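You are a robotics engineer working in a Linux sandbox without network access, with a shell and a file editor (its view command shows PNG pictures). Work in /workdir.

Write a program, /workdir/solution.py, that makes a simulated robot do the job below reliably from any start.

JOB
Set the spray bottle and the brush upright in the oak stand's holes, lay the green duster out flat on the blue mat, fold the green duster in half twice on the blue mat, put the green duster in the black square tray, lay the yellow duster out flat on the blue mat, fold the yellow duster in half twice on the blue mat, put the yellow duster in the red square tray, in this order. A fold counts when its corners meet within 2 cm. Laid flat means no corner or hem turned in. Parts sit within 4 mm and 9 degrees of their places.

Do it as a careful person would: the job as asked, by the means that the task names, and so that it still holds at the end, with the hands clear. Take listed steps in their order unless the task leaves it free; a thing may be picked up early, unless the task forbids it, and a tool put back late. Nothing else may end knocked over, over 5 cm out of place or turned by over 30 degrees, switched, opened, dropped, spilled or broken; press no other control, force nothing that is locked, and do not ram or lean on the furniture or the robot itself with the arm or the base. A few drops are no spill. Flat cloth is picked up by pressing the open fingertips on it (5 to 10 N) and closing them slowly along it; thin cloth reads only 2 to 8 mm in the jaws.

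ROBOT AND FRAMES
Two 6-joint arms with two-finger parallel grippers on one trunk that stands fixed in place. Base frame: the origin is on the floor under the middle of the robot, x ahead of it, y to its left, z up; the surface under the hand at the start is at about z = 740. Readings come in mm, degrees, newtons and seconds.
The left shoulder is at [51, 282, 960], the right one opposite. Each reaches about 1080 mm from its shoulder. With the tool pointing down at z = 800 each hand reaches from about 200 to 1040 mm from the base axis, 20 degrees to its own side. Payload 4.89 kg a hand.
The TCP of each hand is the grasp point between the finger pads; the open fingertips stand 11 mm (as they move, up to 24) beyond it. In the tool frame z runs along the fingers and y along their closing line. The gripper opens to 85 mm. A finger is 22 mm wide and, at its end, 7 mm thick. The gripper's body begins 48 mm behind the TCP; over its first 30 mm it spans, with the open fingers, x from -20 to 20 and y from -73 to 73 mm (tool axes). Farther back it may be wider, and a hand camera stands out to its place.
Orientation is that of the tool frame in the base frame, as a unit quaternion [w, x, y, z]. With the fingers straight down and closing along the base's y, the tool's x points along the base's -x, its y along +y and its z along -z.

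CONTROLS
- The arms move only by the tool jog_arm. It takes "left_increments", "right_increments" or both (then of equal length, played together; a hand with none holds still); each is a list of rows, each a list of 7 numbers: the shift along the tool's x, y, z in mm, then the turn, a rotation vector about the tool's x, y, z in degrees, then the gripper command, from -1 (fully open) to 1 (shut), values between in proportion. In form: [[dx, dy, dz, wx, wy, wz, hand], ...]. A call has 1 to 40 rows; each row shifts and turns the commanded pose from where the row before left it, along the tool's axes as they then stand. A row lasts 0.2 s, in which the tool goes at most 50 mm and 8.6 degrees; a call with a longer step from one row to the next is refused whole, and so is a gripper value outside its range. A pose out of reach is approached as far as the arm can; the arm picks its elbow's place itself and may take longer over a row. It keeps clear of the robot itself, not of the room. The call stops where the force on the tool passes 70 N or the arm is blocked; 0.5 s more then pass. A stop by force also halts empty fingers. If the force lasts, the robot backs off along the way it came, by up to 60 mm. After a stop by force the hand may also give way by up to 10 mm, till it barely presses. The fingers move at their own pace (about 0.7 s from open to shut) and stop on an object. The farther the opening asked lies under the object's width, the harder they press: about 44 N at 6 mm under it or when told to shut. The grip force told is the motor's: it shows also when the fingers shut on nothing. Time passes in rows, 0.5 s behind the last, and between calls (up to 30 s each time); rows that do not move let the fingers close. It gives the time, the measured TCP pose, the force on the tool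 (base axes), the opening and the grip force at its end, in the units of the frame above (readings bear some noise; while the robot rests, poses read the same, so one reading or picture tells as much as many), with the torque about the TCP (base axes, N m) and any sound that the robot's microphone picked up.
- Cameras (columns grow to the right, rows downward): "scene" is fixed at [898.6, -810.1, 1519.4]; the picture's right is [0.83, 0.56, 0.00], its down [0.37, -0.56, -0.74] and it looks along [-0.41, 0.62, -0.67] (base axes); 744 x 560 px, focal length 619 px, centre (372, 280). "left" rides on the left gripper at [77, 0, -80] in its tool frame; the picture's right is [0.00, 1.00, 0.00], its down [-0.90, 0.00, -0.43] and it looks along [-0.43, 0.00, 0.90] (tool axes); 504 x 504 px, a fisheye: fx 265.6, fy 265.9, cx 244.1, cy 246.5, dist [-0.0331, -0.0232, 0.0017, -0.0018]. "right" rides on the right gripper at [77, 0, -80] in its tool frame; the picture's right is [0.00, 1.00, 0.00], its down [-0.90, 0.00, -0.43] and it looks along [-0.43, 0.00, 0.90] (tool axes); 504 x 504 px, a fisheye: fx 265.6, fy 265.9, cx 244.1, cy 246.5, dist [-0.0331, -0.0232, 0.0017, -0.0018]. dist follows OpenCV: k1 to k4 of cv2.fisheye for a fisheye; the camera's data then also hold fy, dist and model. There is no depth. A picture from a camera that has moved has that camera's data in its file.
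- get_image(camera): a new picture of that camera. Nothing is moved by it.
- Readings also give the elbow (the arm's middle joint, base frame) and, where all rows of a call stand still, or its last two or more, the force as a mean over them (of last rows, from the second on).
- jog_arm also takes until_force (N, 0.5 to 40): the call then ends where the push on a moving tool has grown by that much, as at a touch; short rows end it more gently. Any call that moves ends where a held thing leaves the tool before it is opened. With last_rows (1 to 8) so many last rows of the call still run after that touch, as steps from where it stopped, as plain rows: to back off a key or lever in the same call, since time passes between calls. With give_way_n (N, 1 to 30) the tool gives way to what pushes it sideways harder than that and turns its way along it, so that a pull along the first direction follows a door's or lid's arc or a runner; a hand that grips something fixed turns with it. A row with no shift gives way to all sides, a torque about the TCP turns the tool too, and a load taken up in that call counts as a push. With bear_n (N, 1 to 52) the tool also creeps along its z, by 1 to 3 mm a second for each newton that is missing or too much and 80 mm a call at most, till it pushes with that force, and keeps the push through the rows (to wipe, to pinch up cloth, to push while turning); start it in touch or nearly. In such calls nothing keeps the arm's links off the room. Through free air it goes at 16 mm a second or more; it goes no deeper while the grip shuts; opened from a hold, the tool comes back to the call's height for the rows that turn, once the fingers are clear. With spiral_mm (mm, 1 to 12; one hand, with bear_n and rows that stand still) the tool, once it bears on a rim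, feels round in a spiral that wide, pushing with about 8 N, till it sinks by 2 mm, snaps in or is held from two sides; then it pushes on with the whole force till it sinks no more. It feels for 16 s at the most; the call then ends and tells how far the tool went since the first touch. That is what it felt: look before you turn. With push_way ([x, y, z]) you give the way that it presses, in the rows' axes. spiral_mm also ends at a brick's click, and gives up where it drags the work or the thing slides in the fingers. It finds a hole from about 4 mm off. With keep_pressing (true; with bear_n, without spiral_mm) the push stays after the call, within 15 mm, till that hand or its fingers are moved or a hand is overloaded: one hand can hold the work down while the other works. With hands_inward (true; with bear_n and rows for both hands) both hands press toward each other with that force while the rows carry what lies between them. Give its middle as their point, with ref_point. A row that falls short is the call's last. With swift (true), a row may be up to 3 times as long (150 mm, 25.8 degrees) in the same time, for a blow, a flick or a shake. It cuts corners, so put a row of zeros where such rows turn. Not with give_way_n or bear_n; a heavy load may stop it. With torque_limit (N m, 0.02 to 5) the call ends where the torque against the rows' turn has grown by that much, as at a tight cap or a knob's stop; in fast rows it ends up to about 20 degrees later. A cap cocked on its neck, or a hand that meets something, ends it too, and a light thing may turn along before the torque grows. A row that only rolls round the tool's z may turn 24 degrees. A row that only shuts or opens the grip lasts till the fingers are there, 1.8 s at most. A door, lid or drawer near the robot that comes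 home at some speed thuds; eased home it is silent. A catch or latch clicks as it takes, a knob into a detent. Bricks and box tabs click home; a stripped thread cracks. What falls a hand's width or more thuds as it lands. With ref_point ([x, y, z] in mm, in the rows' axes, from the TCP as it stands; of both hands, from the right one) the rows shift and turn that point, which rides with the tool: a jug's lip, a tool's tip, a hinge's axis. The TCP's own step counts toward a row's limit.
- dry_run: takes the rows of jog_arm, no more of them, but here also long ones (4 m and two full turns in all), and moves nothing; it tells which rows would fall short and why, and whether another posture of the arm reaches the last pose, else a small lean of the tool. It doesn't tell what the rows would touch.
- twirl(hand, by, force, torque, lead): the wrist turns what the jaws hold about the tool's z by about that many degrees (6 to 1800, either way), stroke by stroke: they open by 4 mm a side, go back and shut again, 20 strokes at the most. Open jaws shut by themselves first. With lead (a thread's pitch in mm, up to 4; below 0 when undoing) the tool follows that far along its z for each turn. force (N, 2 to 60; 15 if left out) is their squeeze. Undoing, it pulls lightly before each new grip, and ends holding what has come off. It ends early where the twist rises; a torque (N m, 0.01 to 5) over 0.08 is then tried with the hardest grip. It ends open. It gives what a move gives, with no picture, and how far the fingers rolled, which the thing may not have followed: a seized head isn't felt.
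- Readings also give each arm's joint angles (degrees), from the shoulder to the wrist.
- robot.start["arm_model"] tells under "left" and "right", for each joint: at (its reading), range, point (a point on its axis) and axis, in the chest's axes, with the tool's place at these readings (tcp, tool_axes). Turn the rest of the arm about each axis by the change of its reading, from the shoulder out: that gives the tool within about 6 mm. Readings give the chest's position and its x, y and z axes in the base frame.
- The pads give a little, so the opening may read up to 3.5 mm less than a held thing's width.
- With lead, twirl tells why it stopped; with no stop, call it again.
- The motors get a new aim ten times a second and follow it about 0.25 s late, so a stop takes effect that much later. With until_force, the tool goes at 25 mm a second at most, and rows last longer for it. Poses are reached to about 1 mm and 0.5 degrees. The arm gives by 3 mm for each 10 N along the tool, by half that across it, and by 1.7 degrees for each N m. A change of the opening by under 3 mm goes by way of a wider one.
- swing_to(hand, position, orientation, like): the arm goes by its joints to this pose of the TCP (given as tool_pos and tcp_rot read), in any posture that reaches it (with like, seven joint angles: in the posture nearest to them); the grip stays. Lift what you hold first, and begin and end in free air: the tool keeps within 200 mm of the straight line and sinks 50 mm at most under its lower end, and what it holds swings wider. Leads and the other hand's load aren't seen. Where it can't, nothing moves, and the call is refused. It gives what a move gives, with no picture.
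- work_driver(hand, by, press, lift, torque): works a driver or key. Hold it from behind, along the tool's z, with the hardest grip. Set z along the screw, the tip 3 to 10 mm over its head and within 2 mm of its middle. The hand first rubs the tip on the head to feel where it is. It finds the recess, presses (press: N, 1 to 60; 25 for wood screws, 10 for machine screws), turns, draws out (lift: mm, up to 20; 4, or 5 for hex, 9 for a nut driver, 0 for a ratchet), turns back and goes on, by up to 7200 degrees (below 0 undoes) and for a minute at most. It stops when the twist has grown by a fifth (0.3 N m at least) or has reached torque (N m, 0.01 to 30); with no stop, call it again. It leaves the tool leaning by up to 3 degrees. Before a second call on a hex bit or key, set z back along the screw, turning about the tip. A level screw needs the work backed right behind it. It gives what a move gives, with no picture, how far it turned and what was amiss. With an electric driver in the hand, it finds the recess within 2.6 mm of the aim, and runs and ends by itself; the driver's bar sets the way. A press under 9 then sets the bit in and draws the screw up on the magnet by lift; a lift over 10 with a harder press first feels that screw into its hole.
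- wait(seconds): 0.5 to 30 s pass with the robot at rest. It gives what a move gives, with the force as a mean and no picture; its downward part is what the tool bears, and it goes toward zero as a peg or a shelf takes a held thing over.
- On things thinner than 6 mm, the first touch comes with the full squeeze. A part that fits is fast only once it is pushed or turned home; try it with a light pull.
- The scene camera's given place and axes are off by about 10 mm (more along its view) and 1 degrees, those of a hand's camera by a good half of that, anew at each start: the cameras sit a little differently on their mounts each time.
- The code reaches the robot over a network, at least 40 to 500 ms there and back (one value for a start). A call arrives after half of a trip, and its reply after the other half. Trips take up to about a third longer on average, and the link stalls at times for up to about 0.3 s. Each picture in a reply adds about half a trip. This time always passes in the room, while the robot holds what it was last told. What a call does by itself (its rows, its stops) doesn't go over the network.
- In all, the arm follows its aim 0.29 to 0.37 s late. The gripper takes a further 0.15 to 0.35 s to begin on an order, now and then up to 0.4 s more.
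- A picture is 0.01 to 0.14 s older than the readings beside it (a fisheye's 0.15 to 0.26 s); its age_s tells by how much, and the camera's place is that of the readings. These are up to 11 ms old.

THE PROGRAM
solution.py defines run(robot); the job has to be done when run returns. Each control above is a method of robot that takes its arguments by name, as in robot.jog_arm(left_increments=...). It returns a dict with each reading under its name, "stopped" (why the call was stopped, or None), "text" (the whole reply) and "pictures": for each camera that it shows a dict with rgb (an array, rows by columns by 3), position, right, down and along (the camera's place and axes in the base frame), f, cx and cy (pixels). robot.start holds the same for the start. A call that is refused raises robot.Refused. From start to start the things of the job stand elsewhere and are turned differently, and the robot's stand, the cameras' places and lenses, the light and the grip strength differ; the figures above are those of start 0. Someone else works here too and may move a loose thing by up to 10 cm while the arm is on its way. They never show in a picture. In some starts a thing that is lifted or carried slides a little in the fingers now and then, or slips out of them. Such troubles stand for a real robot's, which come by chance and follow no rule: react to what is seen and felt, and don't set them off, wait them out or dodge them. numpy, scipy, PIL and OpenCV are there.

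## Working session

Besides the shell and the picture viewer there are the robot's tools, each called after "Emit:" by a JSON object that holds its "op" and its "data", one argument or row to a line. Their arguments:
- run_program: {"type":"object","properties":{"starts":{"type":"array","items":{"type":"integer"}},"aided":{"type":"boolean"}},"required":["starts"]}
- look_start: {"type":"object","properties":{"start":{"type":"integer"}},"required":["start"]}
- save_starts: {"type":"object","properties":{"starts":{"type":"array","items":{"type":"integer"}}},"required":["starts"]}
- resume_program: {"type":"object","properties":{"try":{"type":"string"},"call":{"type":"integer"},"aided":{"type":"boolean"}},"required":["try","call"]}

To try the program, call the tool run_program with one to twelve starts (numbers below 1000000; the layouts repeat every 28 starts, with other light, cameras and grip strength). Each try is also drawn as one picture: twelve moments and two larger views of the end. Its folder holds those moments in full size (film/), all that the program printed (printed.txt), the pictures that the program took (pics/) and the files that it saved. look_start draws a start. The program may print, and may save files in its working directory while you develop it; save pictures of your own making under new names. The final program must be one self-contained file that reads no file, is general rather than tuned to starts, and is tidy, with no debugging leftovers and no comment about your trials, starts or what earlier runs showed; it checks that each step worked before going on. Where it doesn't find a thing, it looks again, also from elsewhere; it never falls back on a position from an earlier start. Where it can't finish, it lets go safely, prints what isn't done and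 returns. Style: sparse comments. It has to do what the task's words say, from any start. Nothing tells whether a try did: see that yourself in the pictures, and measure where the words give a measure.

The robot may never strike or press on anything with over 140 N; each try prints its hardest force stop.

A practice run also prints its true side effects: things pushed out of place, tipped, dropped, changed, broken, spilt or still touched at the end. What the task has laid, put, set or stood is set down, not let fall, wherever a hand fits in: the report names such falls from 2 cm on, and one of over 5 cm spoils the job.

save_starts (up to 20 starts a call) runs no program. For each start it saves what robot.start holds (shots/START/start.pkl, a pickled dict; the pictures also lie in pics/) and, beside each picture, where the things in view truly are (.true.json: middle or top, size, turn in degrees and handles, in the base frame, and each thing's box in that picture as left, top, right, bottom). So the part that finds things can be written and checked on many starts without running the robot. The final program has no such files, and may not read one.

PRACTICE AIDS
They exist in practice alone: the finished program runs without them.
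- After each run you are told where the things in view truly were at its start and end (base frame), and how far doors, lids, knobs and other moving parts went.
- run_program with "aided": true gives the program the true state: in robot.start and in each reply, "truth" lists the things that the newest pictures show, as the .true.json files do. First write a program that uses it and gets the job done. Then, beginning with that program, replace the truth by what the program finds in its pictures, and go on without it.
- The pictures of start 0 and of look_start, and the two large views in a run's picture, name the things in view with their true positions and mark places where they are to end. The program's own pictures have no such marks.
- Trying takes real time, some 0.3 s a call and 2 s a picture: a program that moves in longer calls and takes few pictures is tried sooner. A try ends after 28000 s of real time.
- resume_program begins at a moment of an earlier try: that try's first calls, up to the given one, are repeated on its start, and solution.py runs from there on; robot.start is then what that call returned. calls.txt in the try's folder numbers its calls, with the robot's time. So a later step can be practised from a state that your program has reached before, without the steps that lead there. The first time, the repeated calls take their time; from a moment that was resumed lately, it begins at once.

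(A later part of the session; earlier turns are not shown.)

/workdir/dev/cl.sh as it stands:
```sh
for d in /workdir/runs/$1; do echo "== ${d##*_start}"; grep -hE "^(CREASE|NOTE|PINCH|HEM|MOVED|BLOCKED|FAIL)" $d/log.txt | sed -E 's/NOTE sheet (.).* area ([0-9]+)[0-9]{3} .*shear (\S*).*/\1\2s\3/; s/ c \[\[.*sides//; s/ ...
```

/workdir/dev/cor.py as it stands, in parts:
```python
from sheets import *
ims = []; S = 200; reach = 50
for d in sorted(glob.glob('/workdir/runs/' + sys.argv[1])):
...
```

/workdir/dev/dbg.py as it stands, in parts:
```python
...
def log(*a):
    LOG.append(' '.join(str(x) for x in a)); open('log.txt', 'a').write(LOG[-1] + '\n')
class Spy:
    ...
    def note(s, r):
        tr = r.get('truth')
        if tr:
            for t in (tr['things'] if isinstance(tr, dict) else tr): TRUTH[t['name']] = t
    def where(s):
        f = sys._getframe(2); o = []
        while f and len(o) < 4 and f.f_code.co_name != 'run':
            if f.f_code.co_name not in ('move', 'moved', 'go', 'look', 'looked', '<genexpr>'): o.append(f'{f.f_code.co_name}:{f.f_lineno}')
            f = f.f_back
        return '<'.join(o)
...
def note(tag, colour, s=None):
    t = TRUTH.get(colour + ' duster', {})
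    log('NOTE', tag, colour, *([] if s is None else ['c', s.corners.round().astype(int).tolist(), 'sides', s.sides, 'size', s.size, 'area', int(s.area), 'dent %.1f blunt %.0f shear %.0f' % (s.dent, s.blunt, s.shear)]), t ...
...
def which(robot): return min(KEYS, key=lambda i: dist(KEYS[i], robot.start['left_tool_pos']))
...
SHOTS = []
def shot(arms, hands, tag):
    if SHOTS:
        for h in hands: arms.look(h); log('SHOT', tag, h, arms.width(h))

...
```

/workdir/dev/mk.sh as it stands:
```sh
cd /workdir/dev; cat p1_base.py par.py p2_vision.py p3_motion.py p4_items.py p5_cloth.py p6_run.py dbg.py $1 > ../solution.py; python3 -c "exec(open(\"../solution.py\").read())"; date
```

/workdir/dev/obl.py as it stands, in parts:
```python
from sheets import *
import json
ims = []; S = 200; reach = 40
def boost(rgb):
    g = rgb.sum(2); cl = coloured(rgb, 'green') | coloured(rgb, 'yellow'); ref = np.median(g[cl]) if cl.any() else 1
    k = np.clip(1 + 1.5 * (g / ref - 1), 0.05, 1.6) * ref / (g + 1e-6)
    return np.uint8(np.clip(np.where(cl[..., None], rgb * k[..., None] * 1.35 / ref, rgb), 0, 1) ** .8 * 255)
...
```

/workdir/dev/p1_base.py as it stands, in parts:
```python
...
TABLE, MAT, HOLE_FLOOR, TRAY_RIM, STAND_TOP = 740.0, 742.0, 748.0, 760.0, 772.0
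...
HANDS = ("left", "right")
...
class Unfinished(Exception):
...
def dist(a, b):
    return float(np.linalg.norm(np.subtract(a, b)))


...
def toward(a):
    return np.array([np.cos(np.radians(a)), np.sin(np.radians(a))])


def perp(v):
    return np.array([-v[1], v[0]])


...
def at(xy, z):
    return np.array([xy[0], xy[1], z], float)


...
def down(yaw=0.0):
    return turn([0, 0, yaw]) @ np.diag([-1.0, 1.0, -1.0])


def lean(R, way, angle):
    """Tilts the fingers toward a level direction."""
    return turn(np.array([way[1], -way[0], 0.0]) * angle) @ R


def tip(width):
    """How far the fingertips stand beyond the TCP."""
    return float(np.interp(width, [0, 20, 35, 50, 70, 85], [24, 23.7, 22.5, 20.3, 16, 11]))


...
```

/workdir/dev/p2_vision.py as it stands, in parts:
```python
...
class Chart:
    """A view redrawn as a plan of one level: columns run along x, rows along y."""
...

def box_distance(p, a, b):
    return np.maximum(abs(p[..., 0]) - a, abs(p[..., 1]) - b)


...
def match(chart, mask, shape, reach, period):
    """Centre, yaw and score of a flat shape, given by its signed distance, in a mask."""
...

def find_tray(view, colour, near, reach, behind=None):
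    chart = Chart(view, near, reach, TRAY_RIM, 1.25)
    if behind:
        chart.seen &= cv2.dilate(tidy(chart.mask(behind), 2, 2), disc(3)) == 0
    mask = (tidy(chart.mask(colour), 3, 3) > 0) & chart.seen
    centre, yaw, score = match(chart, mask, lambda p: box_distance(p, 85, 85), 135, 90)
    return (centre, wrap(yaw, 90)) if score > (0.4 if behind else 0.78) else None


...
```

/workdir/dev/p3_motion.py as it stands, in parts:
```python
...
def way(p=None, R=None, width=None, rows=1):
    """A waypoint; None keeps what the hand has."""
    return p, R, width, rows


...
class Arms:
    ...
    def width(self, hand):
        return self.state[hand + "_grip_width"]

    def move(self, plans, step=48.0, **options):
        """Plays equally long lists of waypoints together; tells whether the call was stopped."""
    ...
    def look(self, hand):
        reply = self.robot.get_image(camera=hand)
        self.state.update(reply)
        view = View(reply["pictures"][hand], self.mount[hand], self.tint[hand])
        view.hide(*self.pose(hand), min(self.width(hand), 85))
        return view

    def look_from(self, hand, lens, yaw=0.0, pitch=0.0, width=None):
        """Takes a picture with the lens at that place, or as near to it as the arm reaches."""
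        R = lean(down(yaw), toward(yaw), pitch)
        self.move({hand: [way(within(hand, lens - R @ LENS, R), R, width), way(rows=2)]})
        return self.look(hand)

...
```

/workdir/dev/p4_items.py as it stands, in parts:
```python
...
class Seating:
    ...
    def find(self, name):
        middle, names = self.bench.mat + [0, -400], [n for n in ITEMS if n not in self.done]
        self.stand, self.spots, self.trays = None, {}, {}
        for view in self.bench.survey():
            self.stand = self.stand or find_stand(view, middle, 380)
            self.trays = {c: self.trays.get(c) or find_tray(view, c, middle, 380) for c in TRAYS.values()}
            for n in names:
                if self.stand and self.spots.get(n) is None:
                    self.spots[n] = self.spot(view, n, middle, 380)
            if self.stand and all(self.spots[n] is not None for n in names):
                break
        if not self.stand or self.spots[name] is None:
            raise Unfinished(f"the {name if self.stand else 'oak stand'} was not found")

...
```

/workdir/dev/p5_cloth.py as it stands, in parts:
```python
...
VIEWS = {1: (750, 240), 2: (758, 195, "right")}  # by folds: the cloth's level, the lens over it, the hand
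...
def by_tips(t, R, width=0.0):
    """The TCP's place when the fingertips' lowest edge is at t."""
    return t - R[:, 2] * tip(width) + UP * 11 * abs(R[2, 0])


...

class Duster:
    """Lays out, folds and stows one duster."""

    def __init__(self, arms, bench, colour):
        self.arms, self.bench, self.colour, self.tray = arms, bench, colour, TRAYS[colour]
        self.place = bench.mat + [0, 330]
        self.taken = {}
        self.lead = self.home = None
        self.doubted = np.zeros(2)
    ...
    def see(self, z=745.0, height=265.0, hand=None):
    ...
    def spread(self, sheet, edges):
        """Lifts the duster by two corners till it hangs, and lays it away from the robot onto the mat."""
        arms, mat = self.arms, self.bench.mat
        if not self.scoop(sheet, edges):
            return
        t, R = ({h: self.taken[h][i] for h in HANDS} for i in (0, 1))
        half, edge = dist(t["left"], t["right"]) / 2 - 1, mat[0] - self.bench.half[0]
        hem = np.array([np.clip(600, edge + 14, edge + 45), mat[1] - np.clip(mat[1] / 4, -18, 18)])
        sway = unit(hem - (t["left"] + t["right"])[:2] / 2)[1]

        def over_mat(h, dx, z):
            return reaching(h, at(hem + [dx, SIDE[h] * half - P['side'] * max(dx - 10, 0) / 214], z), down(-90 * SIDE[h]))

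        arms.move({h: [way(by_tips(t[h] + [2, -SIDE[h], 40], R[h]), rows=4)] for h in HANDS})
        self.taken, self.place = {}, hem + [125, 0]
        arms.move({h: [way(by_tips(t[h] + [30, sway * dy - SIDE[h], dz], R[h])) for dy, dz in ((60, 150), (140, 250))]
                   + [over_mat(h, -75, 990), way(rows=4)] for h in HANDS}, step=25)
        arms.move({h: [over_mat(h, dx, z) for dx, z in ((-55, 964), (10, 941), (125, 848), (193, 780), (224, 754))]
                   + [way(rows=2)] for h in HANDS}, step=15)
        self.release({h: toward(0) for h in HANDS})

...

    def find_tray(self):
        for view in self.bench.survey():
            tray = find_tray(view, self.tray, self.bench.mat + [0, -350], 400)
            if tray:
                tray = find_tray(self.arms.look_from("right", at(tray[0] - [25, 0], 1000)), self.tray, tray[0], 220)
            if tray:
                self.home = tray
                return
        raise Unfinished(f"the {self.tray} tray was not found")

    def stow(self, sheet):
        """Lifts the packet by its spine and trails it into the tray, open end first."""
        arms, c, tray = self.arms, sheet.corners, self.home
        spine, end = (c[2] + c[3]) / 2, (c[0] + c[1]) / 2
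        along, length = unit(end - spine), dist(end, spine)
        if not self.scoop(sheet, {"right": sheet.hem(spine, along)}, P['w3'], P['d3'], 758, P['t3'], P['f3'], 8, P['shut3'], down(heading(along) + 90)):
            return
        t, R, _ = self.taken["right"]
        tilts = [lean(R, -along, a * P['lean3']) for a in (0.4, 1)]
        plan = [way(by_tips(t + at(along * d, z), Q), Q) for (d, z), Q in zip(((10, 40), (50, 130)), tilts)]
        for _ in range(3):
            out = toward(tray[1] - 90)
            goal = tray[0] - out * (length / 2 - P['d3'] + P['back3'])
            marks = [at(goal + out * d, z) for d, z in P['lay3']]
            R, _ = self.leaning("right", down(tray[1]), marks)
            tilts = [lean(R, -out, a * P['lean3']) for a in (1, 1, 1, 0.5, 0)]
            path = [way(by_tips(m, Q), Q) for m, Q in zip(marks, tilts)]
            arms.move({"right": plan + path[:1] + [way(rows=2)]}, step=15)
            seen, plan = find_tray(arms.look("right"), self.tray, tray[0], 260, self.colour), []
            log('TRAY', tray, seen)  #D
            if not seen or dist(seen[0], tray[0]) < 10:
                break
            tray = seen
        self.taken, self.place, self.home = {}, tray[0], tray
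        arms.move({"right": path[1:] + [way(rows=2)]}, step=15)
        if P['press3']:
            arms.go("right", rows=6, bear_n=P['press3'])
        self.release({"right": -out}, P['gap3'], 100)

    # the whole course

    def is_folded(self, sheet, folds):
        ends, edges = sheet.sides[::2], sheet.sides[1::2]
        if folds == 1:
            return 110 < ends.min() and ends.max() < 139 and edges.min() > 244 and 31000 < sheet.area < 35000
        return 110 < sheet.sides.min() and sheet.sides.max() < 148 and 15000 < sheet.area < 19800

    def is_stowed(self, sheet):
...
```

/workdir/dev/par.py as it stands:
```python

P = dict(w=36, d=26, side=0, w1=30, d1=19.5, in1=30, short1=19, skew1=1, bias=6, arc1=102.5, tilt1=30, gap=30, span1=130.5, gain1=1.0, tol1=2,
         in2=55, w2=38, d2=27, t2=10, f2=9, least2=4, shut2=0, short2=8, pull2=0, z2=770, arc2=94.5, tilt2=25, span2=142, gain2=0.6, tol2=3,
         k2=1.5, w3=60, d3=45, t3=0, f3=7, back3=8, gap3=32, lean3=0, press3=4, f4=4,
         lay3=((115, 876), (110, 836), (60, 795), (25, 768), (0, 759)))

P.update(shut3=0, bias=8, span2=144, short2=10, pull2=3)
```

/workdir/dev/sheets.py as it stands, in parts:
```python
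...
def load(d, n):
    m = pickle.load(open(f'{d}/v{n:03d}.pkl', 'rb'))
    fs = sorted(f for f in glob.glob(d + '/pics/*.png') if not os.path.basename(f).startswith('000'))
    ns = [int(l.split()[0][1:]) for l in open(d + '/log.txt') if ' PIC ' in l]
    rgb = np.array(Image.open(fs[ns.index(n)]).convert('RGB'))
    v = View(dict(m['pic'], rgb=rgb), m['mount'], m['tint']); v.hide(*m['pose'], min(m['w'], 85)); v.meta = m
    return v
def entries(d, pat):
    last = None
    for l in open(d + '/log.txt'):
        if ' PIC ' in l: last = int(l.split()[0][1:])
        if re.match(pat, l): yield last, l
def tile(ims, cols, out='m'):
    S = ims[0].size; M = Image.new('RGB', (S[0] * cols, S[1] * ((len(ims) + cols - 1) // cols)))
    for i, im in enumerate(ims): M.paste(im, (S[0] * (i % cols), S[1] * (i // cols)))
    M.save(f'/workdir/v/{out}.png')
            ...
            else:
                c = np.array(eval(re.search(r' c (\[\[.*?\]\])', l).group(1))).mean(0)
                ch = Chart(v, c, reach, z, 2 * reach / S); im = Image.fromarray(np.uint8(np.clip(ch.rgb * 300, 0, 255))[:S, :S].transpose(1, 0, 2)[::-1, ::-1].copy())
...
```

View /workdir/v/m.png

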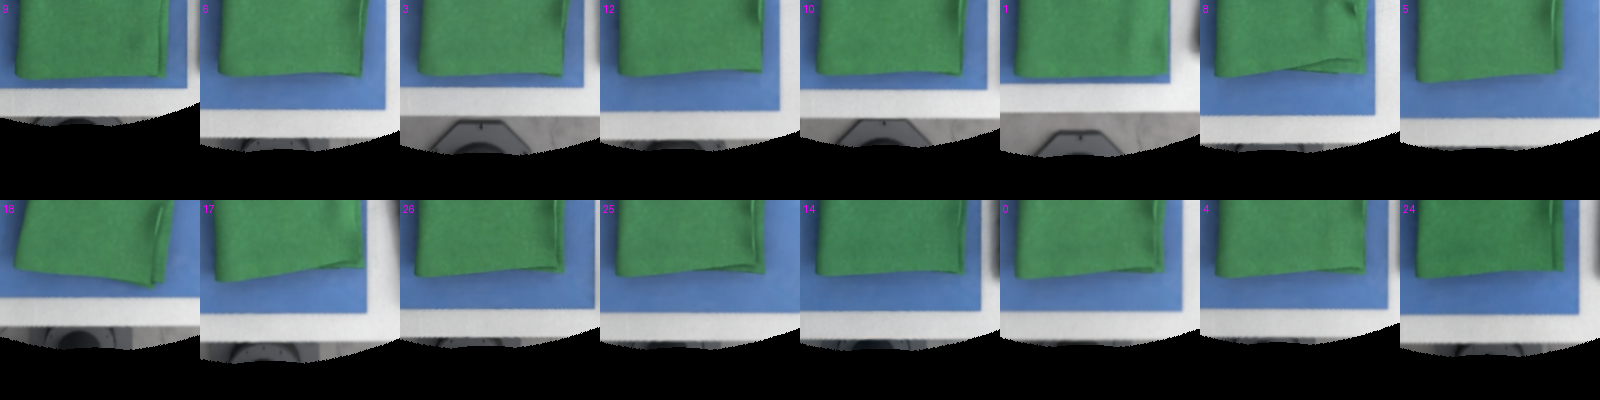

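```bash
cd /workdir/dev; python3 - <<'E'
s=open('p2_vision.py').read()
s=s.replace('''def box_distance(p, a, b):''','''def table_front(view, mat_edge):
    """Where the bright table ends in front of the mat, or nan."""
    chart = Chart(view, mat_edge, 120, TABLE)
    shade = np.where(chart.seen, chart.rgb.min(2), np.nan)[40:-40, :116]
    rises = np.nan_to_num(shade[:, 3:] - shade[:, :-3]).mean(0)
    return chart.origin[0] + np.argmax(rises) + 1.5 if rises.max() > 0.08 else np.nan


def box_distance(p, a, b):''')
s=s.replace('''def find_tray(view, colour, near, reach, behind=None):
    chart = Chart(view, near, reach, TRAY_RIM, 1.25)
''','''def find_tray(view, colour, near, reach, front, behind=None):
    chart = Chart(view, near, reach, TRAY_RIM, 1.25)
    chart.rgb[chart.xy[..., 0] < front] = 1
''')
open('p2_vision.py','w').write(s)
s=open('p4_items.py').read()
s=s.replace('''for h in HANDS}

    def survey''','''for h in HANDS}
        fronts = [table_front(v, self.mat - [self.half[0], 0]) for h in HANDS for v in views[h]]
        log('FRONT', np.array(fronts), self.mat - self.half)  #D
        if np.isnan(fronts).all():
            raise Unfinished("the table's front edge was not found")
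        self.front = float(np.nanmedian(fronts))

    def survey''')
s=s.replace("find_tray(view, c, middle, 380)","find_tray(view, c, middle, 380, self.bench.front)")
open('p4_items.py','w').write(s)
s=open('p5_cloth.py').read()
a=s.index('    def find_tray(self):'); b=s.index('    # the whole course')
s=s[:a]+'''    def find_tray(self):
        for view in self.bench.survey():
            tray = find_tray(view, self.tray, self.bench.mat + [0, -350], 400, self.bench.front)
            if tray:
                view = self.arms.look_from("right", at(tray[0] - [25, 0], 1000))
                tray = find_tray(view, self.tray, tray[0], 220, self.bench.front)
            if tray:
                self.home = tray
                return
        raise Unfinished(f"the {self.tray} tray was not found")

    def push_out(self, sheet, depth):
        """Pushes the packet from behind till its hems stand out over the table's front edge."""
        arms, R, y = self.arms, down(), sheet.centre[1]
        start, end = sheet.rim[:, 0].max() + 22, self.bench.front - P['over'] + depth + 11
        arms.move({"right": [way(by_tips(at([start, y], z), R, 80), R, 80, rows) for z, rows in ((830, 1), (775, 2), (MAT + 4, 4))]})
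        arms.move({"right": [way(by_tips(at([x, y], z), R, 80)) for x, z in ((end, MAT + 4), (end + 12, MAT + 8))]}, step=8)
        self.place = np.array([end - 11 - depth / 2, y])

    def clamp(self, sheet):
        """Grips all four hems where they stand out; gives the packet's middle as seen from the lower fingertip."""
        arms, front = self.arms, self.bench.front
        y = sheet.corners[0][1] + P['from_end']

        def pose(dx, z, width, rows=1):
            return slanted(np.array([front + dx, y, z]), 0, P['tilt3'], width, rows)

        arms.move({"right": [pose(-62, 800, 85), pose(-62, 716, 85, 4), way(rows=1)]})
        shot(arms, ['right'], 'a')  #D
        arms.move({"right": [pose(-15, 718, 85, 5), pose(-13, 738, 45, 4), pose(-12, 744, 14, 5), way(width=P['shut3'], rows=2), way(rows=3)]})
        log('PINCH', [arms.width("right")])  #D
        shot(arms, ['right'], 'b')  #D
        return np.array([front - 12, y])

    def stow(self, sheet):
        """Takes the packet by its hems at the table's edge and trails it into the tray, folded edge first."""
        arms, tray, front = self.arms, self.home, self.bench.front
        depth = sheet.sides[::2].mean()
        for _ in range(3):
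            if (sheet.corners[1][0] + sheet.corners[2][0]) / 2 - depth < front - P['over'] + 7:
                break
            self.push_out(sheet, depth)
            sheet = self.see(*VIEWS[2])
            note('pushed', self.colour, sheet)  #D
        else:
            return
        held = self.clamp(sheet)
        middle = np.array([(sheet.corners[1][0] + sheet.corners[2][0] - depth) / 2, sheet.centre[1]]) - held
        plan = [slanted(at(held + [dx, 0], z), 0, P['tilt3'], P['shut3']) for dx, z in ((6, 775), (35, 825), (80, 875))]
        for _ in range(3):
            inward = toward(tray[1])
            goal = tray[0] - inward * (middle[0] + P['back3']) - perp(inward) * middle[1]
            path = [slanted(at(goal + inward * d, z), tray[1], tilt, P['shut3']) for d, z, tilt in P['lay3']]
            arms.move({"right": plan + path[:1] + [way(rows=2)]}, step=15)
            seen, plan = find_tray(arms.look("right"), self.tray, tray[0], 260, front, self.colour), []
            log('TRAY', tray, seen)  #D
            if not seen or not 10 < dist(seen[0], tray[0]) < 125:
                break
            tray = seen
        self.taken, self.place, self.home = {}, tray[0], tray
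        arms.move({"right": path[1:] + [way(rows=2)]}, step=15)
        shot(arms, ['right'], 'c')  #D
        _, z, tilt = P['lay3'][-1]
        marks = ((0, 0, 35, 4), (-20, 13, 35, 4), (-30, 50, 35, 3), (-30, 110, 85, 4))
        arms.move({"right": [slanted(at(goal + inward * d, z + up), tray[1], tilt, width, rows) for d, up, width, rows in marks]})

'''+s[b:]
s=s.replace('''class Duster:''','''def slanted(t, yaw, tilt, width, rows=1):
    """A waypoint for a hand that slants along a heading, its lower fingertip at t."""
    R = lean(down(yaw + P['cam']), toward(yaw), tilt)
    across, gap = R[:, 1] * np.sign(R[2, 1]), max(width, 8)
    return way(t + across * gap / 2 - R[:, 2] * tip(gap), R, width, rows)


class Duster:''')
open('p5_cloth.py','w').write(s)
E
cat >> par.py <<'E'
P.update(bias=7, span2=143, short2=8, pull2=2, over=36, from_end=55, tilt3=45, cam=90, back3=0,
         lay3=((95, 875, 40), (92, 845, 40), (55, 803, 40), (25, 774, 38), (0, 751, 35)))
E
cat > m_x.py <<'E'

def setup(robot):
    P.update(skip=1, once=1, oblique=1); SHOTS.append(1)
    P.update({0: {}, 10: {}, 14: dict(cam=-90), 13: dict(cam=-90)}[which(robot)])
E
sh mk.sh m_x.py
```

```text
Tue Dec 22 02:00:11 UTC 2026
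```

Emit:
{"op": "run_program", "data": {
  "starts": [0,10,14,13]
}}

```text
start 0: the program ran to its end; ended at 500 s after 255 calls; force stops 0; side effects: none; picture: runs/033_start0/film.png
truly, at the start (base frame, mm): oak stand middle [600.0, -470.0, 756.0], turned 178.0 degrees; spray bottle middle [474.0, -480.0, 790.0], turned -56.0 degrees; dusting brush middle [416.0, -438.0, 780.0], turned -108.0 degrees; green duster middle [512.0, 360.0, 751.0]; blue mat top [635.0, 45.0, 742.0], turned -90.0 degrees; duster tray black top [513.0, -275.0, 744.0], turned -26.0 degrees; yellow duster middle [791.0, 385.0, 753.0]; duster tray red top [757.0, -238.0, 744.0], turned -95.0 degrees; square tray middle [513.0, -275.0, 750.0], turned -26.0 degrees; spacer frame middle [620.0, -905.0, 754.0], turned -90.0 degrees
truly, at the end (base frame, mm): oak stand middle [600.0, -470.0, 756.0], turned 178.0 degrees; spray bottle middle [474.0, -480.0, 790.0], turned -56.0 degrees; dusting brush middle [416.0, -438.0, 780.0], turned -108.0 degrees; green duster middle [501.0, -268.0, 757.0]; blue mat top [635.0, 45.0, 742.0], turned -90.0 degrees; duster tray black top [513.0, -275.0, 744.0], turned -26.0 degrees; yellow duster middle [740.0, -234.0, 758.0]; duster tray red top [757.0, -238.0, 744.0], turned -95.0 degrees; square tray middle [513.0, -275.0, 750.0], turned -26.0 degrees

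start 10: the program ran to its end; ended at 405 s after 204 calls; force stops 0; side effects: none; picture: runs/033_start10/film.png
truly, at the start (base frame, mm): oak stand middle [687.0, -433.0, 756.0], turned -69.0 degrees; spray bottle middle [936.0, -482.0, 790.0], turned -53.0 degrees; dusting brush middle [867.0, -495.0, 780.0], turned 107.0 degrees; green duster middle [659.0, 361.0, 751.0]; blue mat top [785.0, 45.0, 742.0], turned -90.0 degrees; duster tray black top [654.0, -237.0, 744.0], turned -93.0 degrees; yellow duster middle [937.0, 402.0, 753.0]; duster tray red top [863.0, -284.0, 744.0], turned -78.0 degrees; square tray middle [654.0, -237.0, 750.0], turned -93.0 degrees; square tray middle [863.0, -284.0, 750.0], turned -78.0 degrees
truly, at the end (base frame, mm): oak stand middle [687.0, -433.0, 756.0], turned -69.0 degrees; spray bottle middle [936.0, -482.0, 790.0], turned -53.0 degrees; dusting brush middle [867.0, -495.0, 780.0], turned 107.0 degrees; green duster middle [644.0, -235.0, 757.0]; blue mat top [785.0, 45.0, 742.0], turned -90.0 degrees; duster tray black top [654.0, -237.0, 744.0], turned -93.0 degrees; yellow duster middle [859.0, -280.0, 760.0]; duster tray red top [863.0, -284.0, 744.0], turned -78.0 degrees

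start 14: the program ran to its end; ended at 490 s after 231 calls; force stops 0; side effects: none; picture: runs/033_start14/film.png
truly, at the start (base frame, mm): oak stand middle [619.0, -449.0, 756.0], turned 133.0 degrees; spray bottle middle [473.0, -461.0, 790.0], turned -116.0 degrees; dusting brush middle [468.0, -389.0, 780.0], turned 56.0 degrees; green duster middle [513.0, 365.0, 751.0]; blue mat top [635.0, 45.0, 742.0], turned -90.0 degrees; duster tray black top [540.0, -229.0, 744.0], turned -90.0 degrees; yellow duster middle [780.0, 429.0, 753.0]; duster tray red top [760.0, -260.0, 744.0], turned -103.0 degrees; square tray middle [760.0, -260.0, 750.0], turned -103.0 degrees; square tray middle [540.0, -229.0, 750.0], turned -90.0 degrees
truly, at the end (base frame, mm): oak stand middle [619.0, -449.0, 756.0], turned 133.0 degrees; spray bottle middle [473.0, -461.0, 790.0], turned -116.0 degrees; dusting brush middle [468.0, -389.0, 780.0], turned 56.0 degrees; green duster middle [531.0, -230.0, 757.0]; blue mat top [635.0, 45.0, 742.0], turned -90.0 degrees; duster tray black top [540.0, -229.0, 744.0], turned -90.0 degrees; yellow duster middle [745.0, -260.0, 757.0]; duster tray red top [760.0, -260.0, 744.0], turned -103.0 degrees; square tray middle [540.0, -229.0, 750.0], turned -90.0 degrees

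start 13: the program ran to its end; ended at 499 s after 243 calls; force stops 0; side effects: none; picture: runs/033_start13/film.png
truly, at the start (base frame, mm): oak stand middle [979.0, -520.0, 756.0], turned 66.0 degrees; spray bottle middle [811.0, -515.0, 790.0], turned 94.0 degrees; dusting brush middle [734.0, -461.0, 780.0], turned -69.0 degrees; green duster middle [716.0, 314.0, 751.0]; blue mat top [835.0, -5.0, 742.0], turned -90.0 degrees; duster tray black top [726.0, -300.0, 744.0], turned -95.0 degrees; yellow duster middle [982.0, 350.0, 753.0]; duster tray red top [955.0, -321.0, 744.0], turned -77.0 degrees; square tray middle [726.0, -300.0, 750.0], turned -95.0 degrees
truly, at the end (base frame, mm): oak stand middle [979.0, -520.0, 756.0], turned 66.0 degrees; spray bottle middle [811.0, -515.0, 790.0], turned 94.0 degrees; dusting brush middle [734.0, -461.0, 780.0], turned -69.0 degrees; green duster middle [711.0, -298.0, 757.0]; blue mat top [835.0, -5.0, 742.0], turned -90.0 degrees; duster tray black top [726.0, -300.0, 744.0], turned -95.0 degrees; yellow duster middle [941.0, -326.0, 757.0]; duster tray red top [955.0, -321.0, 744.0], turned -77.0 degrees
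```

```bash
cd /workdir/dev; python3 obl.py '033*' 8; sh cl.sh '033*' '^h|^[gy][0-9]'; grep -h FRONT ../runs/033*/log.txt; grep -E "push_out|clamp|stow:|TRAY" ../runs/033_start0/log.txt | grep -v PIC | head -12 | cut -c1-170
```

```text
== 0
p[5.4,4.1]|p[3.2,4.1]|e0.0 [-9 -5] [2.3 -1.5]|fold1 [123 267 130 258] A332 |p[6.5]|e0.0 [-3] [0.1]|fold2 [126 139 129 133] A174 |pushed [124 137 129 124] A170 |p[11.2] stow [129 140 133 132] A183 
MOVED|p[5.8,5.6]|p[4.1,3.5]|p[6.7,5.4]|p[4.4,4.1]|e0.0 [-2 0] [4.7 -inf]|fold1 [250 246 247 253] A629 |p[4.5,3.6]|e0.0 [4 -7] [0.9 0.3]|fold1 [129 268 129 261] A331 |p[8.3]|e0.0 [-2] [0.5]|fold2 [126 137 128 134] A175 |pushed [123 134 128 126] A171 |p[10.9] stow [129 133 131 130] A177 
== 10
p[6.5,6.4]|p[5.6,5.9]|e0.0 [-5 -5] [1.4 -2.9]|fold1 [125 267 129 255] A328 |p[7.1]|e0.0 [2] [4.8]|e2.9 [2] [-3.2]|fold2 [130 131 131 131] A170 |pushed [127 132 128 124] A166 |p[12.1] stow [134 135 136 127] A180 
p[4.5]|p[6.8,3.2]|p[3.5,7.0]|e0.0 [-1 -3] [3.2 1.6]|e2.4 [0 -3] [0.9 1.5]|fold1 [126 265 127 258] A325 |p[8.2]|e0.0 [-5] [-2.5]|fold2 [129 131 133 127] A171 |pushed [132 132 131 115] A169 |p[9.2] stow [128 133 135 117] A177 
== 13
p[5.2,5.7]|p[4.4,4.3]|e0.0 [-9 -4] [3.5 -2.5]|fold1 [121 267 124 259] A331 |p[6.6]|e0.0 [-1] [5.4]|e3.2 [0] [0.4]|fold2 [128 133 131 131] A172 |pushed [128 133 131 124] A169 |p[11.4] stow [132 138 133 129] A180 
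p[3.9]|p[2.7,6.6]|p[4.4,3.1]|e0.0 [-3 -3] [6.5 12.4]|e9.5 [-3 -3] [-1.5 11.3]|e12.7 [-3 -2] [-4.5 9]|fold1 [247 240 249 252] A628 |p[4.4,5.9]|e0.0 [-3 0] [7.5 0.3]|e3.9 [-4 1] [4.5 -0.7]|fold1 [115 269 118 266] A331 |p[5.8]|e0.0 [-2] [-3.9]|e-2.3 [-3] [-3.8]|e-3.9 [-2] [-3.5]|fold2 [124 134 130 132] A171 |pushed [122 133 129 125] A169 |p[10.6] stow [131 136 128 128] A176 
== 14
p[4.4,4.2]|p[2.7,2.4]|e0.0 [-7 -6] [0.5 2.5]|fold1 [119 266 122 264] A329 |p[6.1]|e0.0 [-1] [1.1]|fold2 [124 138 129 132] A173 |pushed [123 136 129 124] A169 |p[14.1] stow [128 138 135 132] A185 
MOVED|p[7.7,7.3]|p[4.0,7.4]|p[4.4,7.2]|p[4.5,2.4]|e0.0 [-3 -3] [3.9 0.1]|fold1 [119 266 129 256] A329 |p[8.0]|e0.0 [-4] [3.7]|e2.2 [-3] [-1.2]|fold2 [130 129 129 128] A167 |pushed [130 130 124 120] A165 |p[10.8] stow [134 132 127 131] A172 
FRONT [395.2 395.2 395.2 395.2 395.2 395.2 395.2] [ 425.7 -123.7]
FRONT [545.7 546.7 545.7 545.7 545.7 545.7 545.7] [ 576.2 -123.8]
FRONT [596.1 597.1 597.1 597.1 597.1 596.1 596.1] [ 626.6 -174.5]
FRONT [394.8 395.8 395.8 395.8 395.8 396.8 396.8] [ 426.3 -124. ]
#78 t=147.6 push_out:1172<stow:1198<finish:1244  | r [618.0, -38.2, 759.5] F[-0.2, -0.1, -0.1] w80.6  
#79 t=151.8 push_out:1173<stow:1198<finish:1244  | r [510.5, -37.7, 762.1] F[-0.3, -0.7, 0.0] w80.7  
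#80 t=153.1 rise:530<see:907<stow:1199<finish:1244  | r [511.1, -39.5, 858.9] F[0.2, -0.4, 0.0] w80.7  
#81 t=154.5 look_from:524<see:908<stow:1199<finish:1244  | r [477.5, -39.2, 872.0] F[-0.7, 0.8, -0.7] w85.3  
#83 t=159.1 clamp:1184<stow:1203<finish:1244  | r [357.2, -48.6, 753.4] F[-0.2, 0.3, -0.5] w85.3  
#85 t=164.3 clamp:1186<stow:1203<finish:1244  | r [373.4, -48.8, 767.1] F[0.4, -0.8, 3.0] w11.2  
#87 t=171.4 stow:1210<finish:1244  | r [545.2, -299.5, 896.5] F[-0.6, 0.4, -0.3] w10.7  
TRAY (array([ 512.7, -273.2]), np.float64(-25.99040544785869)) (array([ 511.8, -273.5]), np.float64(-25.712939679029773))
#89 t=175.4 stow:1217<finish:1244  | r [463.9, -257.7, 774.6] F[2.8, -1.7, 3.4] w11.2  
#91 t=179.3 stow:1221<finish:1244  | r [470.9, -261.5, 895.8] F[0.4, 0.2, -0.1] w85.3  
#233 t=453.3 push_out:1172<stow:1198<finish:1244  | r [620.4, -23.5, 757.4] F[-0.4, -0.6, -0.4] w80.4  
#234 t=457.6 push_out:1173<stow:1198<finish:1244  | r [509.5, -22.6, 762.8] F[-0.3, -0.2, -0.7] w80.4  
```

View /workdir/v/m.png

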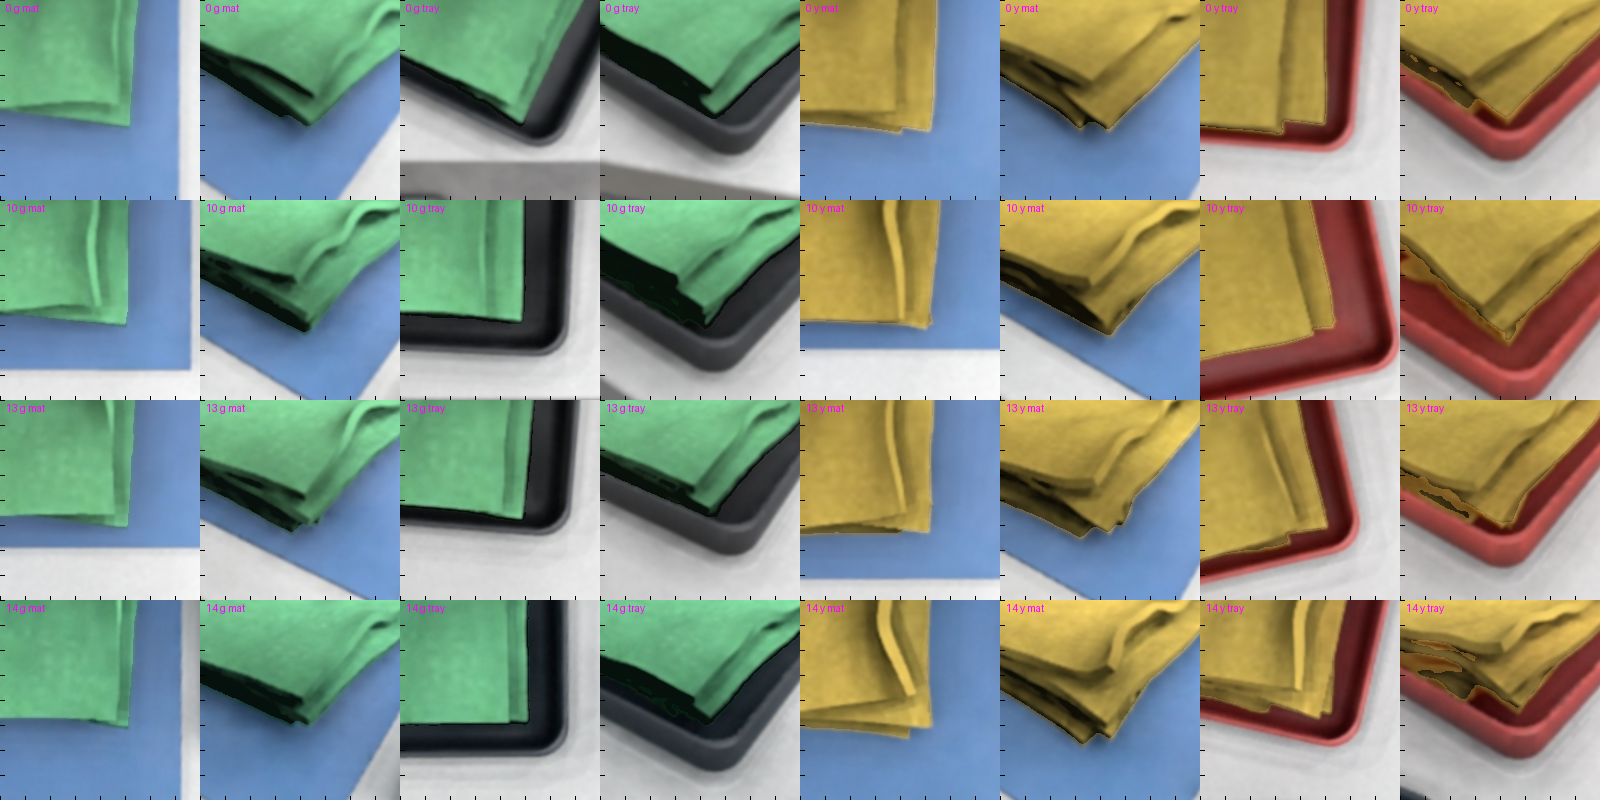

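```bash
cd /workdir/dev; cat > t_raw.py <<'E'
from sheets import *
ims=[]
def add(d,n,tag):
    v=load(d,n); im=Image.fromarray(np.uint8(v.pic['rgb'])).resize((380,380)); ImageDraw.Draw(im).text((3,3),tag,fill=(255,0,255)); ims.append(im)
d='/workdir/runs/033_start10'
for n,l in list(entries(d,'SHOT [abc]'))[:3]: add(d,n,l)
for d in ('033_start0','032_start3','031_start8'):
    d='/workdir/runs/'+d
    for n,l in entries(d,'CREASE.*inf'): add(d,n,d[-8:]+l)
d='/workdir/runs/033_start13'
for n,l in entries(d,'CREASE e12.7'): add(d,n-1,l); add(d,n,l)
tile(ims,4)
E
python3 t_raw.py
```

```text
(no output)
```

View /workdir/v/m.png

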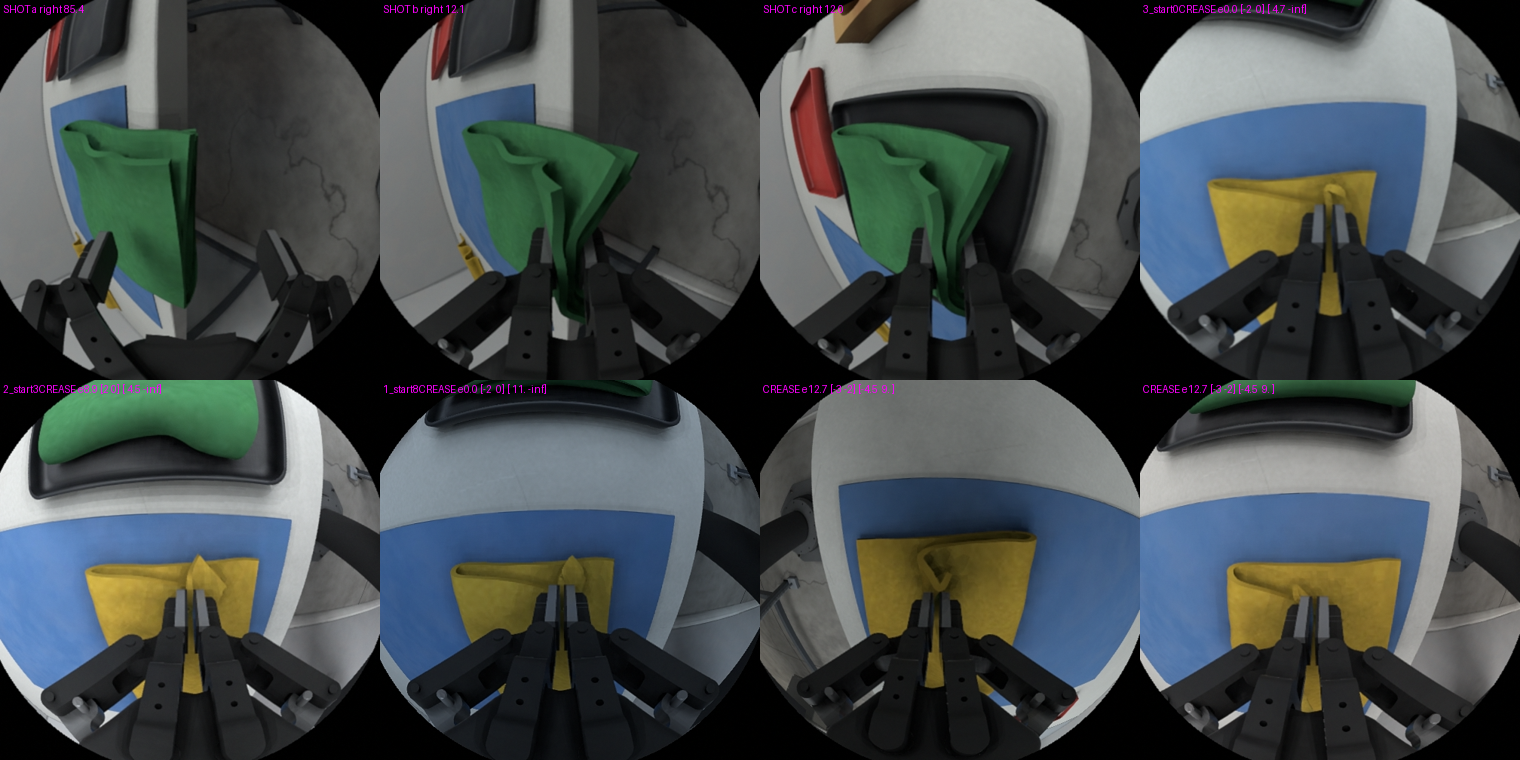

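```bash
cd /workdir/dev; sed -i 's/S = 200; reach = 50/S = 160; reach = 40/' cor.py; python3 cor.py '03[23]*' 'SHOT out2' 10
```

```text
(no output)
```

View /workdir/v/m.png

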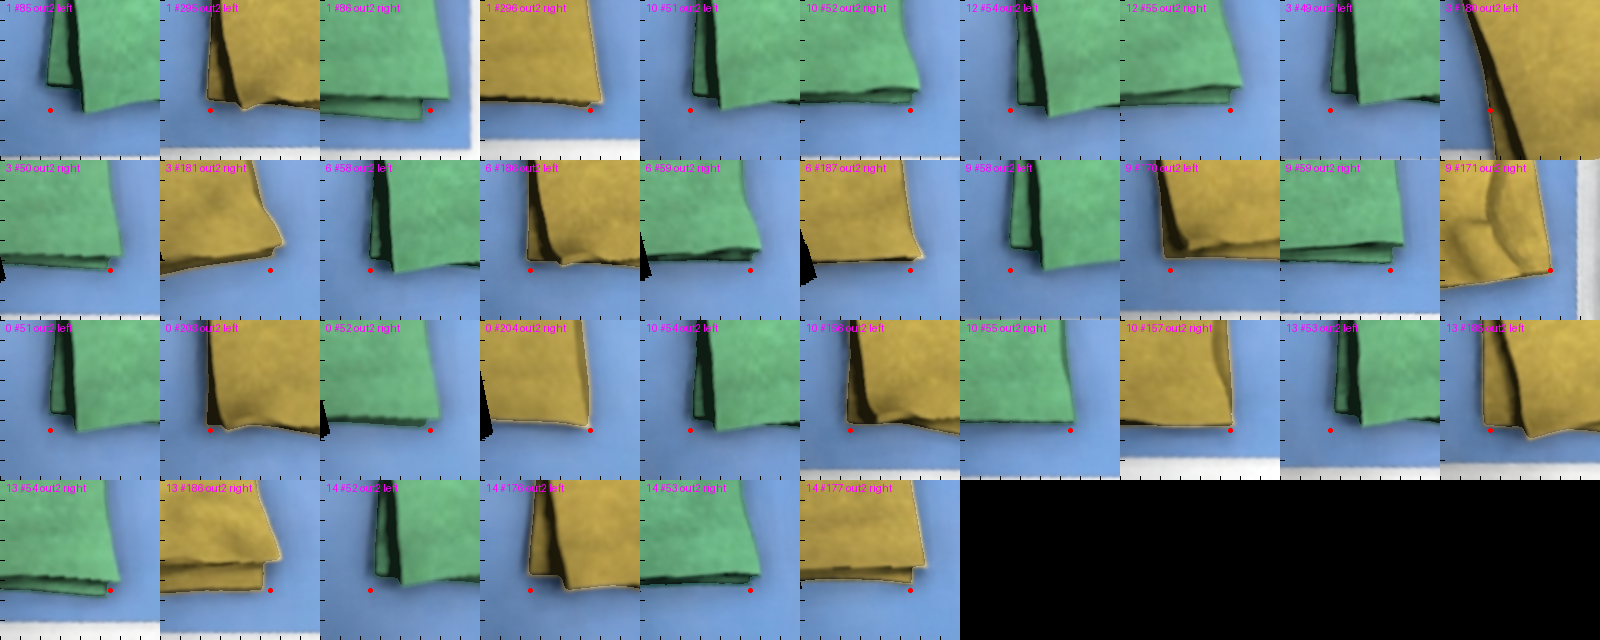

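```bash
cd /workdir/dev; cat > t_flat.py <<'E'
from sheets import *
exec(open('obl.py').read().split('for d in')[0].split('import json')[1])
ims=[]; S=260
for d in sys.argv[2:]:
    d='/workdir/runs/'+d; last=None; k=0
    L=list(entries(d,'NOTE sheet|HEM|CREASE e0.0 \[\s*\S+\s+\S+\] '))
    for i,(n,l) in enumerate(L):
        if l.startswith('CREASE') and 'yellow' in L[i-3][1]:
            n0,l0=L[i-3]; c=np.array(eval(re.search(r' c (\[\[.*?\]\])', l0).group(1))); v=load(d,n0)
            im=Image.fromarray(boost(Chart(v,c.mean(0),150,745,300/S).rgb[:S,:S]).transpose(1,0,2)[::-1,::-1].copy()); ImageDraw.Draw(im).text((3,3),d[-7:]+l0[l0.index('dent'):],fill=(255,0,255)); ims.append(im)
            v=load(d,L[i-1][0]); im=Image.fromarray(boost(Chart(v,c[1]+[-20,25],55,745,110/S).rgb[:S,:S]).transpose(1,0,2)[::-1,::-1].copy()); ImageDraw.Draw(im).text((3,3),L[i-1][1]+l,fill=(255,0,255)); ims.append(im)
            v=load(d,n); ims.append(Image.fromarray(np.uint8(np.clip(v.pic['rgb']*1.4,0,255))).crop((150,180,370,400)).resize((S,S)))
tile(ims,int(sys.argv[1]))
E
python3 t_flat.py 6 032_start9 031_start17 033_start13 033_start10 032_start6 2>&1 | grep -v Warn
```

```text
  L=list(entries(d,'NOTE sheet|HEM|CREASE e0.0 \[\s*\S+\s+\S+\] '))
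```

View /workdir/v/m.png

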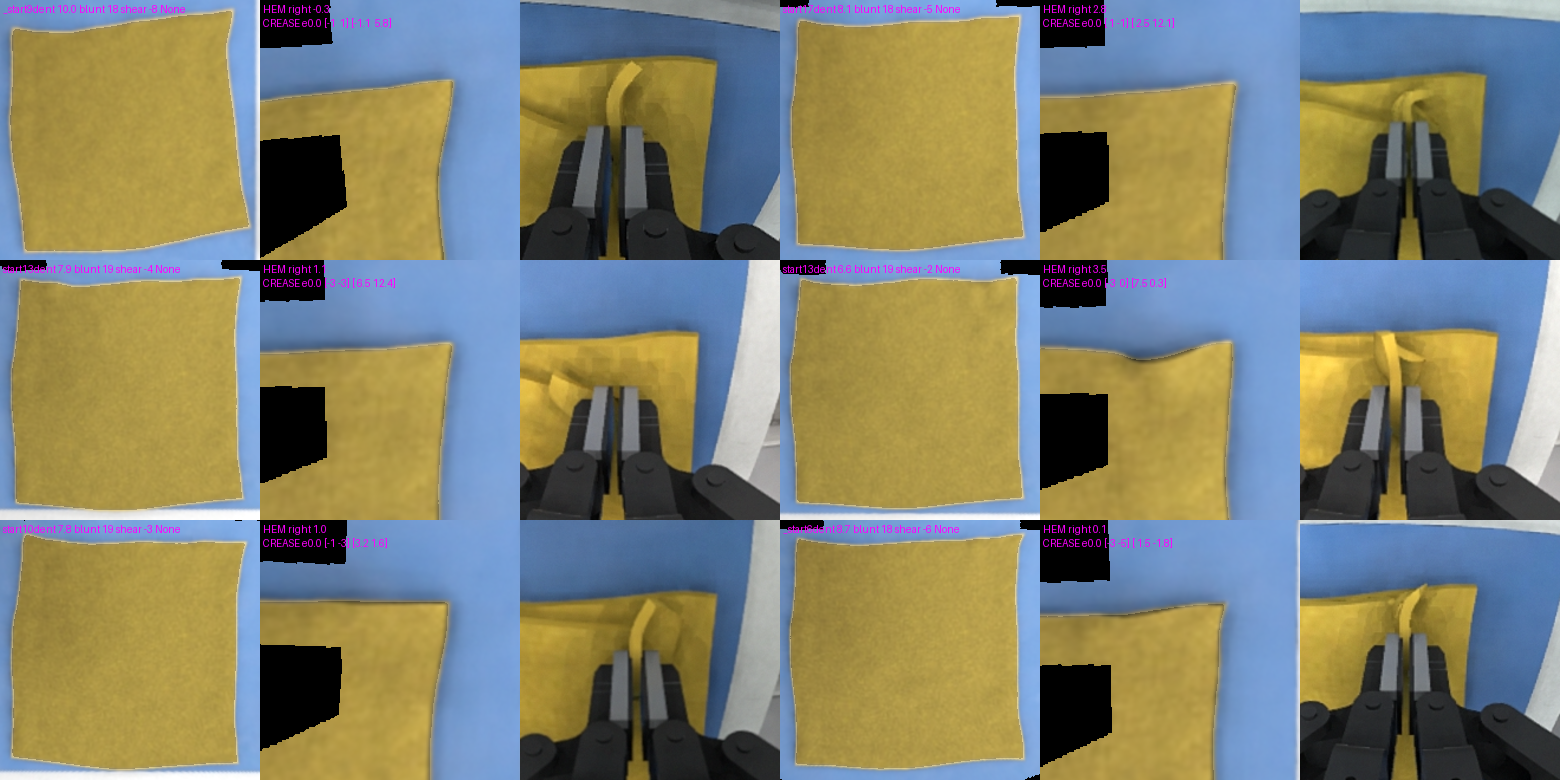

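```bash
cd /workdir/dev; cat > t_st.py <<'E'
import glob,re,numpy as np
for d in sorted(glob.glob('/workdir/runs/02[89]*')+glob.glob('/workdir/runs/03*')):
    col=None; out=[]
    L=[l for l in open(d+'/log.txt') if l.startswith(('NOTE','CREASE','PINCH'))]
    for i,l in enumerate(L):
        if l.startswith('NOTE sheet'): col=l.split()[2][0]; sh=l.split('shear')[1].split()[0]
        m=re.match(r'CREASE e0.0 \[(.*?)\] \[(.*?)\]',l)
        if m and len(m.group(2).split())==2:
            a,b=map(float,m.group(2).split()); s=list(map(int,m.group(1).split()))
            n=next((x for x in L[i:] if x.startswith('NOTE fold1')),None)
            sd=re.search(r'sides \[(.*?)\]',n).group(1).split() if n else [0]*4
            out.append(f'{col} sh{sh} d{b-a:+.0f} m{(a+b)/2:+.0f} sl{s[1]-s[0]:+d} n{float(sd[3]):.0f}')
    if out: print(d[-11:].replace('start',''),' | '.join(out))
E
python3 t_st.py
```

```text
028_29 g sh-3 d-3 m+0 sl+4 n264 | y sh-4 d-7 m+5 sl-2 n255
028_30 g sh-2 d+0 m-1 sl+1 n260 | y sh-6 d-3 m+1 sl+4 n259
028_32 g sh-4 d-7 m+1 sl+3 n256 | y sh-5 d-2 m+1 sl-3 n256
028_33 g sh-3 d+1 m-2 sl+0 n259
028_35 g sh-2 d+1 m+0 sl-2 n256 | y sh-4 d+4 m+4 sl-2 n252
028_36 g sh-2 d+2 m-0 sl-3 n255 | y sh-5 d-2 m+0 sl-2 n259
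029_16 g sh-2 d-7 m+3 sl+0 n268 | y sh-3 d-5 m+1 sl+0 n258
/029_2 g sh-1 d-4 m+2 sl+3 n256 | y sh-0 d-4 m-1 sl+7 n259
029_24 g sh-4 d-1 m+0 sl-1 n254 | y sh-6 d-1 m-1 sl-2 n259
/029_4 g sh-2 d-7 m-0 sl+0 n255 | y sh-5 d+1 m+1 sl-4 n258
/030_0 g sh-2 d-2 m-1 sl-2 n256 | y sh-6 d-3 m+1 sl+1 n254
030_14 g sh-2 d-2 m-2 sl+0 n257 | y sh-4 d-2 m-1 sl-1 n258
030_25 g sh-2 d-8 m+1 sl+2 n256 | y sh-5 d+5 m+14 sl+0 n252 | y sh-6 d+5 m+3 sl+0 n257
030_26 g sh-3 d-7 m+0 sl+3 n257 | y sh-4 d+6 m+6 sl-1 n253
031_17 g sh-2 d-6 m+1 sl+0 n257 | y sh-5 d+10 m+7 sl-2 n250
031_18 g sh-3 d+1 m+11 sl+6 n253 | y sh-5 d+6 m+6 sl+1 n258
/031_5 g sh-2 d-1 m+2 sl-1 n254 | y sh-6 d-1 m+3 sl+1 n256
/031_8 g sh-2 d-6 m+2 sl+8 n268 | y sh-4 d-inf m-inf sl+2 n250 | y sh-2 d-2 m+1 sl-3 n255
/032_1 g sh-3 d-8 m-2 sl+14 n257 | g sh-3 d-7 m-2 sl+10 n274 | y sh-7 d-2 m-2 sl+0 n258
032_10 g sh-3 d-1 m+1 sl+1 n257
032_12 g sh-2 d-2 m+1 sl+2 n263
/032_3 g sh-1 d-2 m-0 sl+7 n264 | y sh-4 d-5 m+7 sl-5 n250 | y sh-4 d-3 m+5 sl-4 n254
/032_6 g sh-3 d-2 m+0 sl-2 n257 | y sh-6 d-3 m-0 sl-2 n257
/032_9 g sh-1 d-4 m-2 sl+3 n260 | y sh-8 d+7 m+2 sl+2 n246
/033_0 g sh-2 d-4 m+0 sl+4 n258 | y sh-1 d-inf m-inf sl+2 n253 | y sh-4 d-1 m+1 sl-11 n262
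033_10 g sh-4 d-4 m-1 sl+0 n256 | y sh-3 d-2 m+2 sl-2 n258
033_13 g sh-1 d-6 m+0 sl+5 n260 | y sh-4 d+6 m+9 sl+0 n252 | y sh-2 d-7 m+4 sl+3 n267
033_14 g sh-2 d+2 m+2 sl+1 n264 | y sh-2 d-4 m+2 sl+0 n257
```

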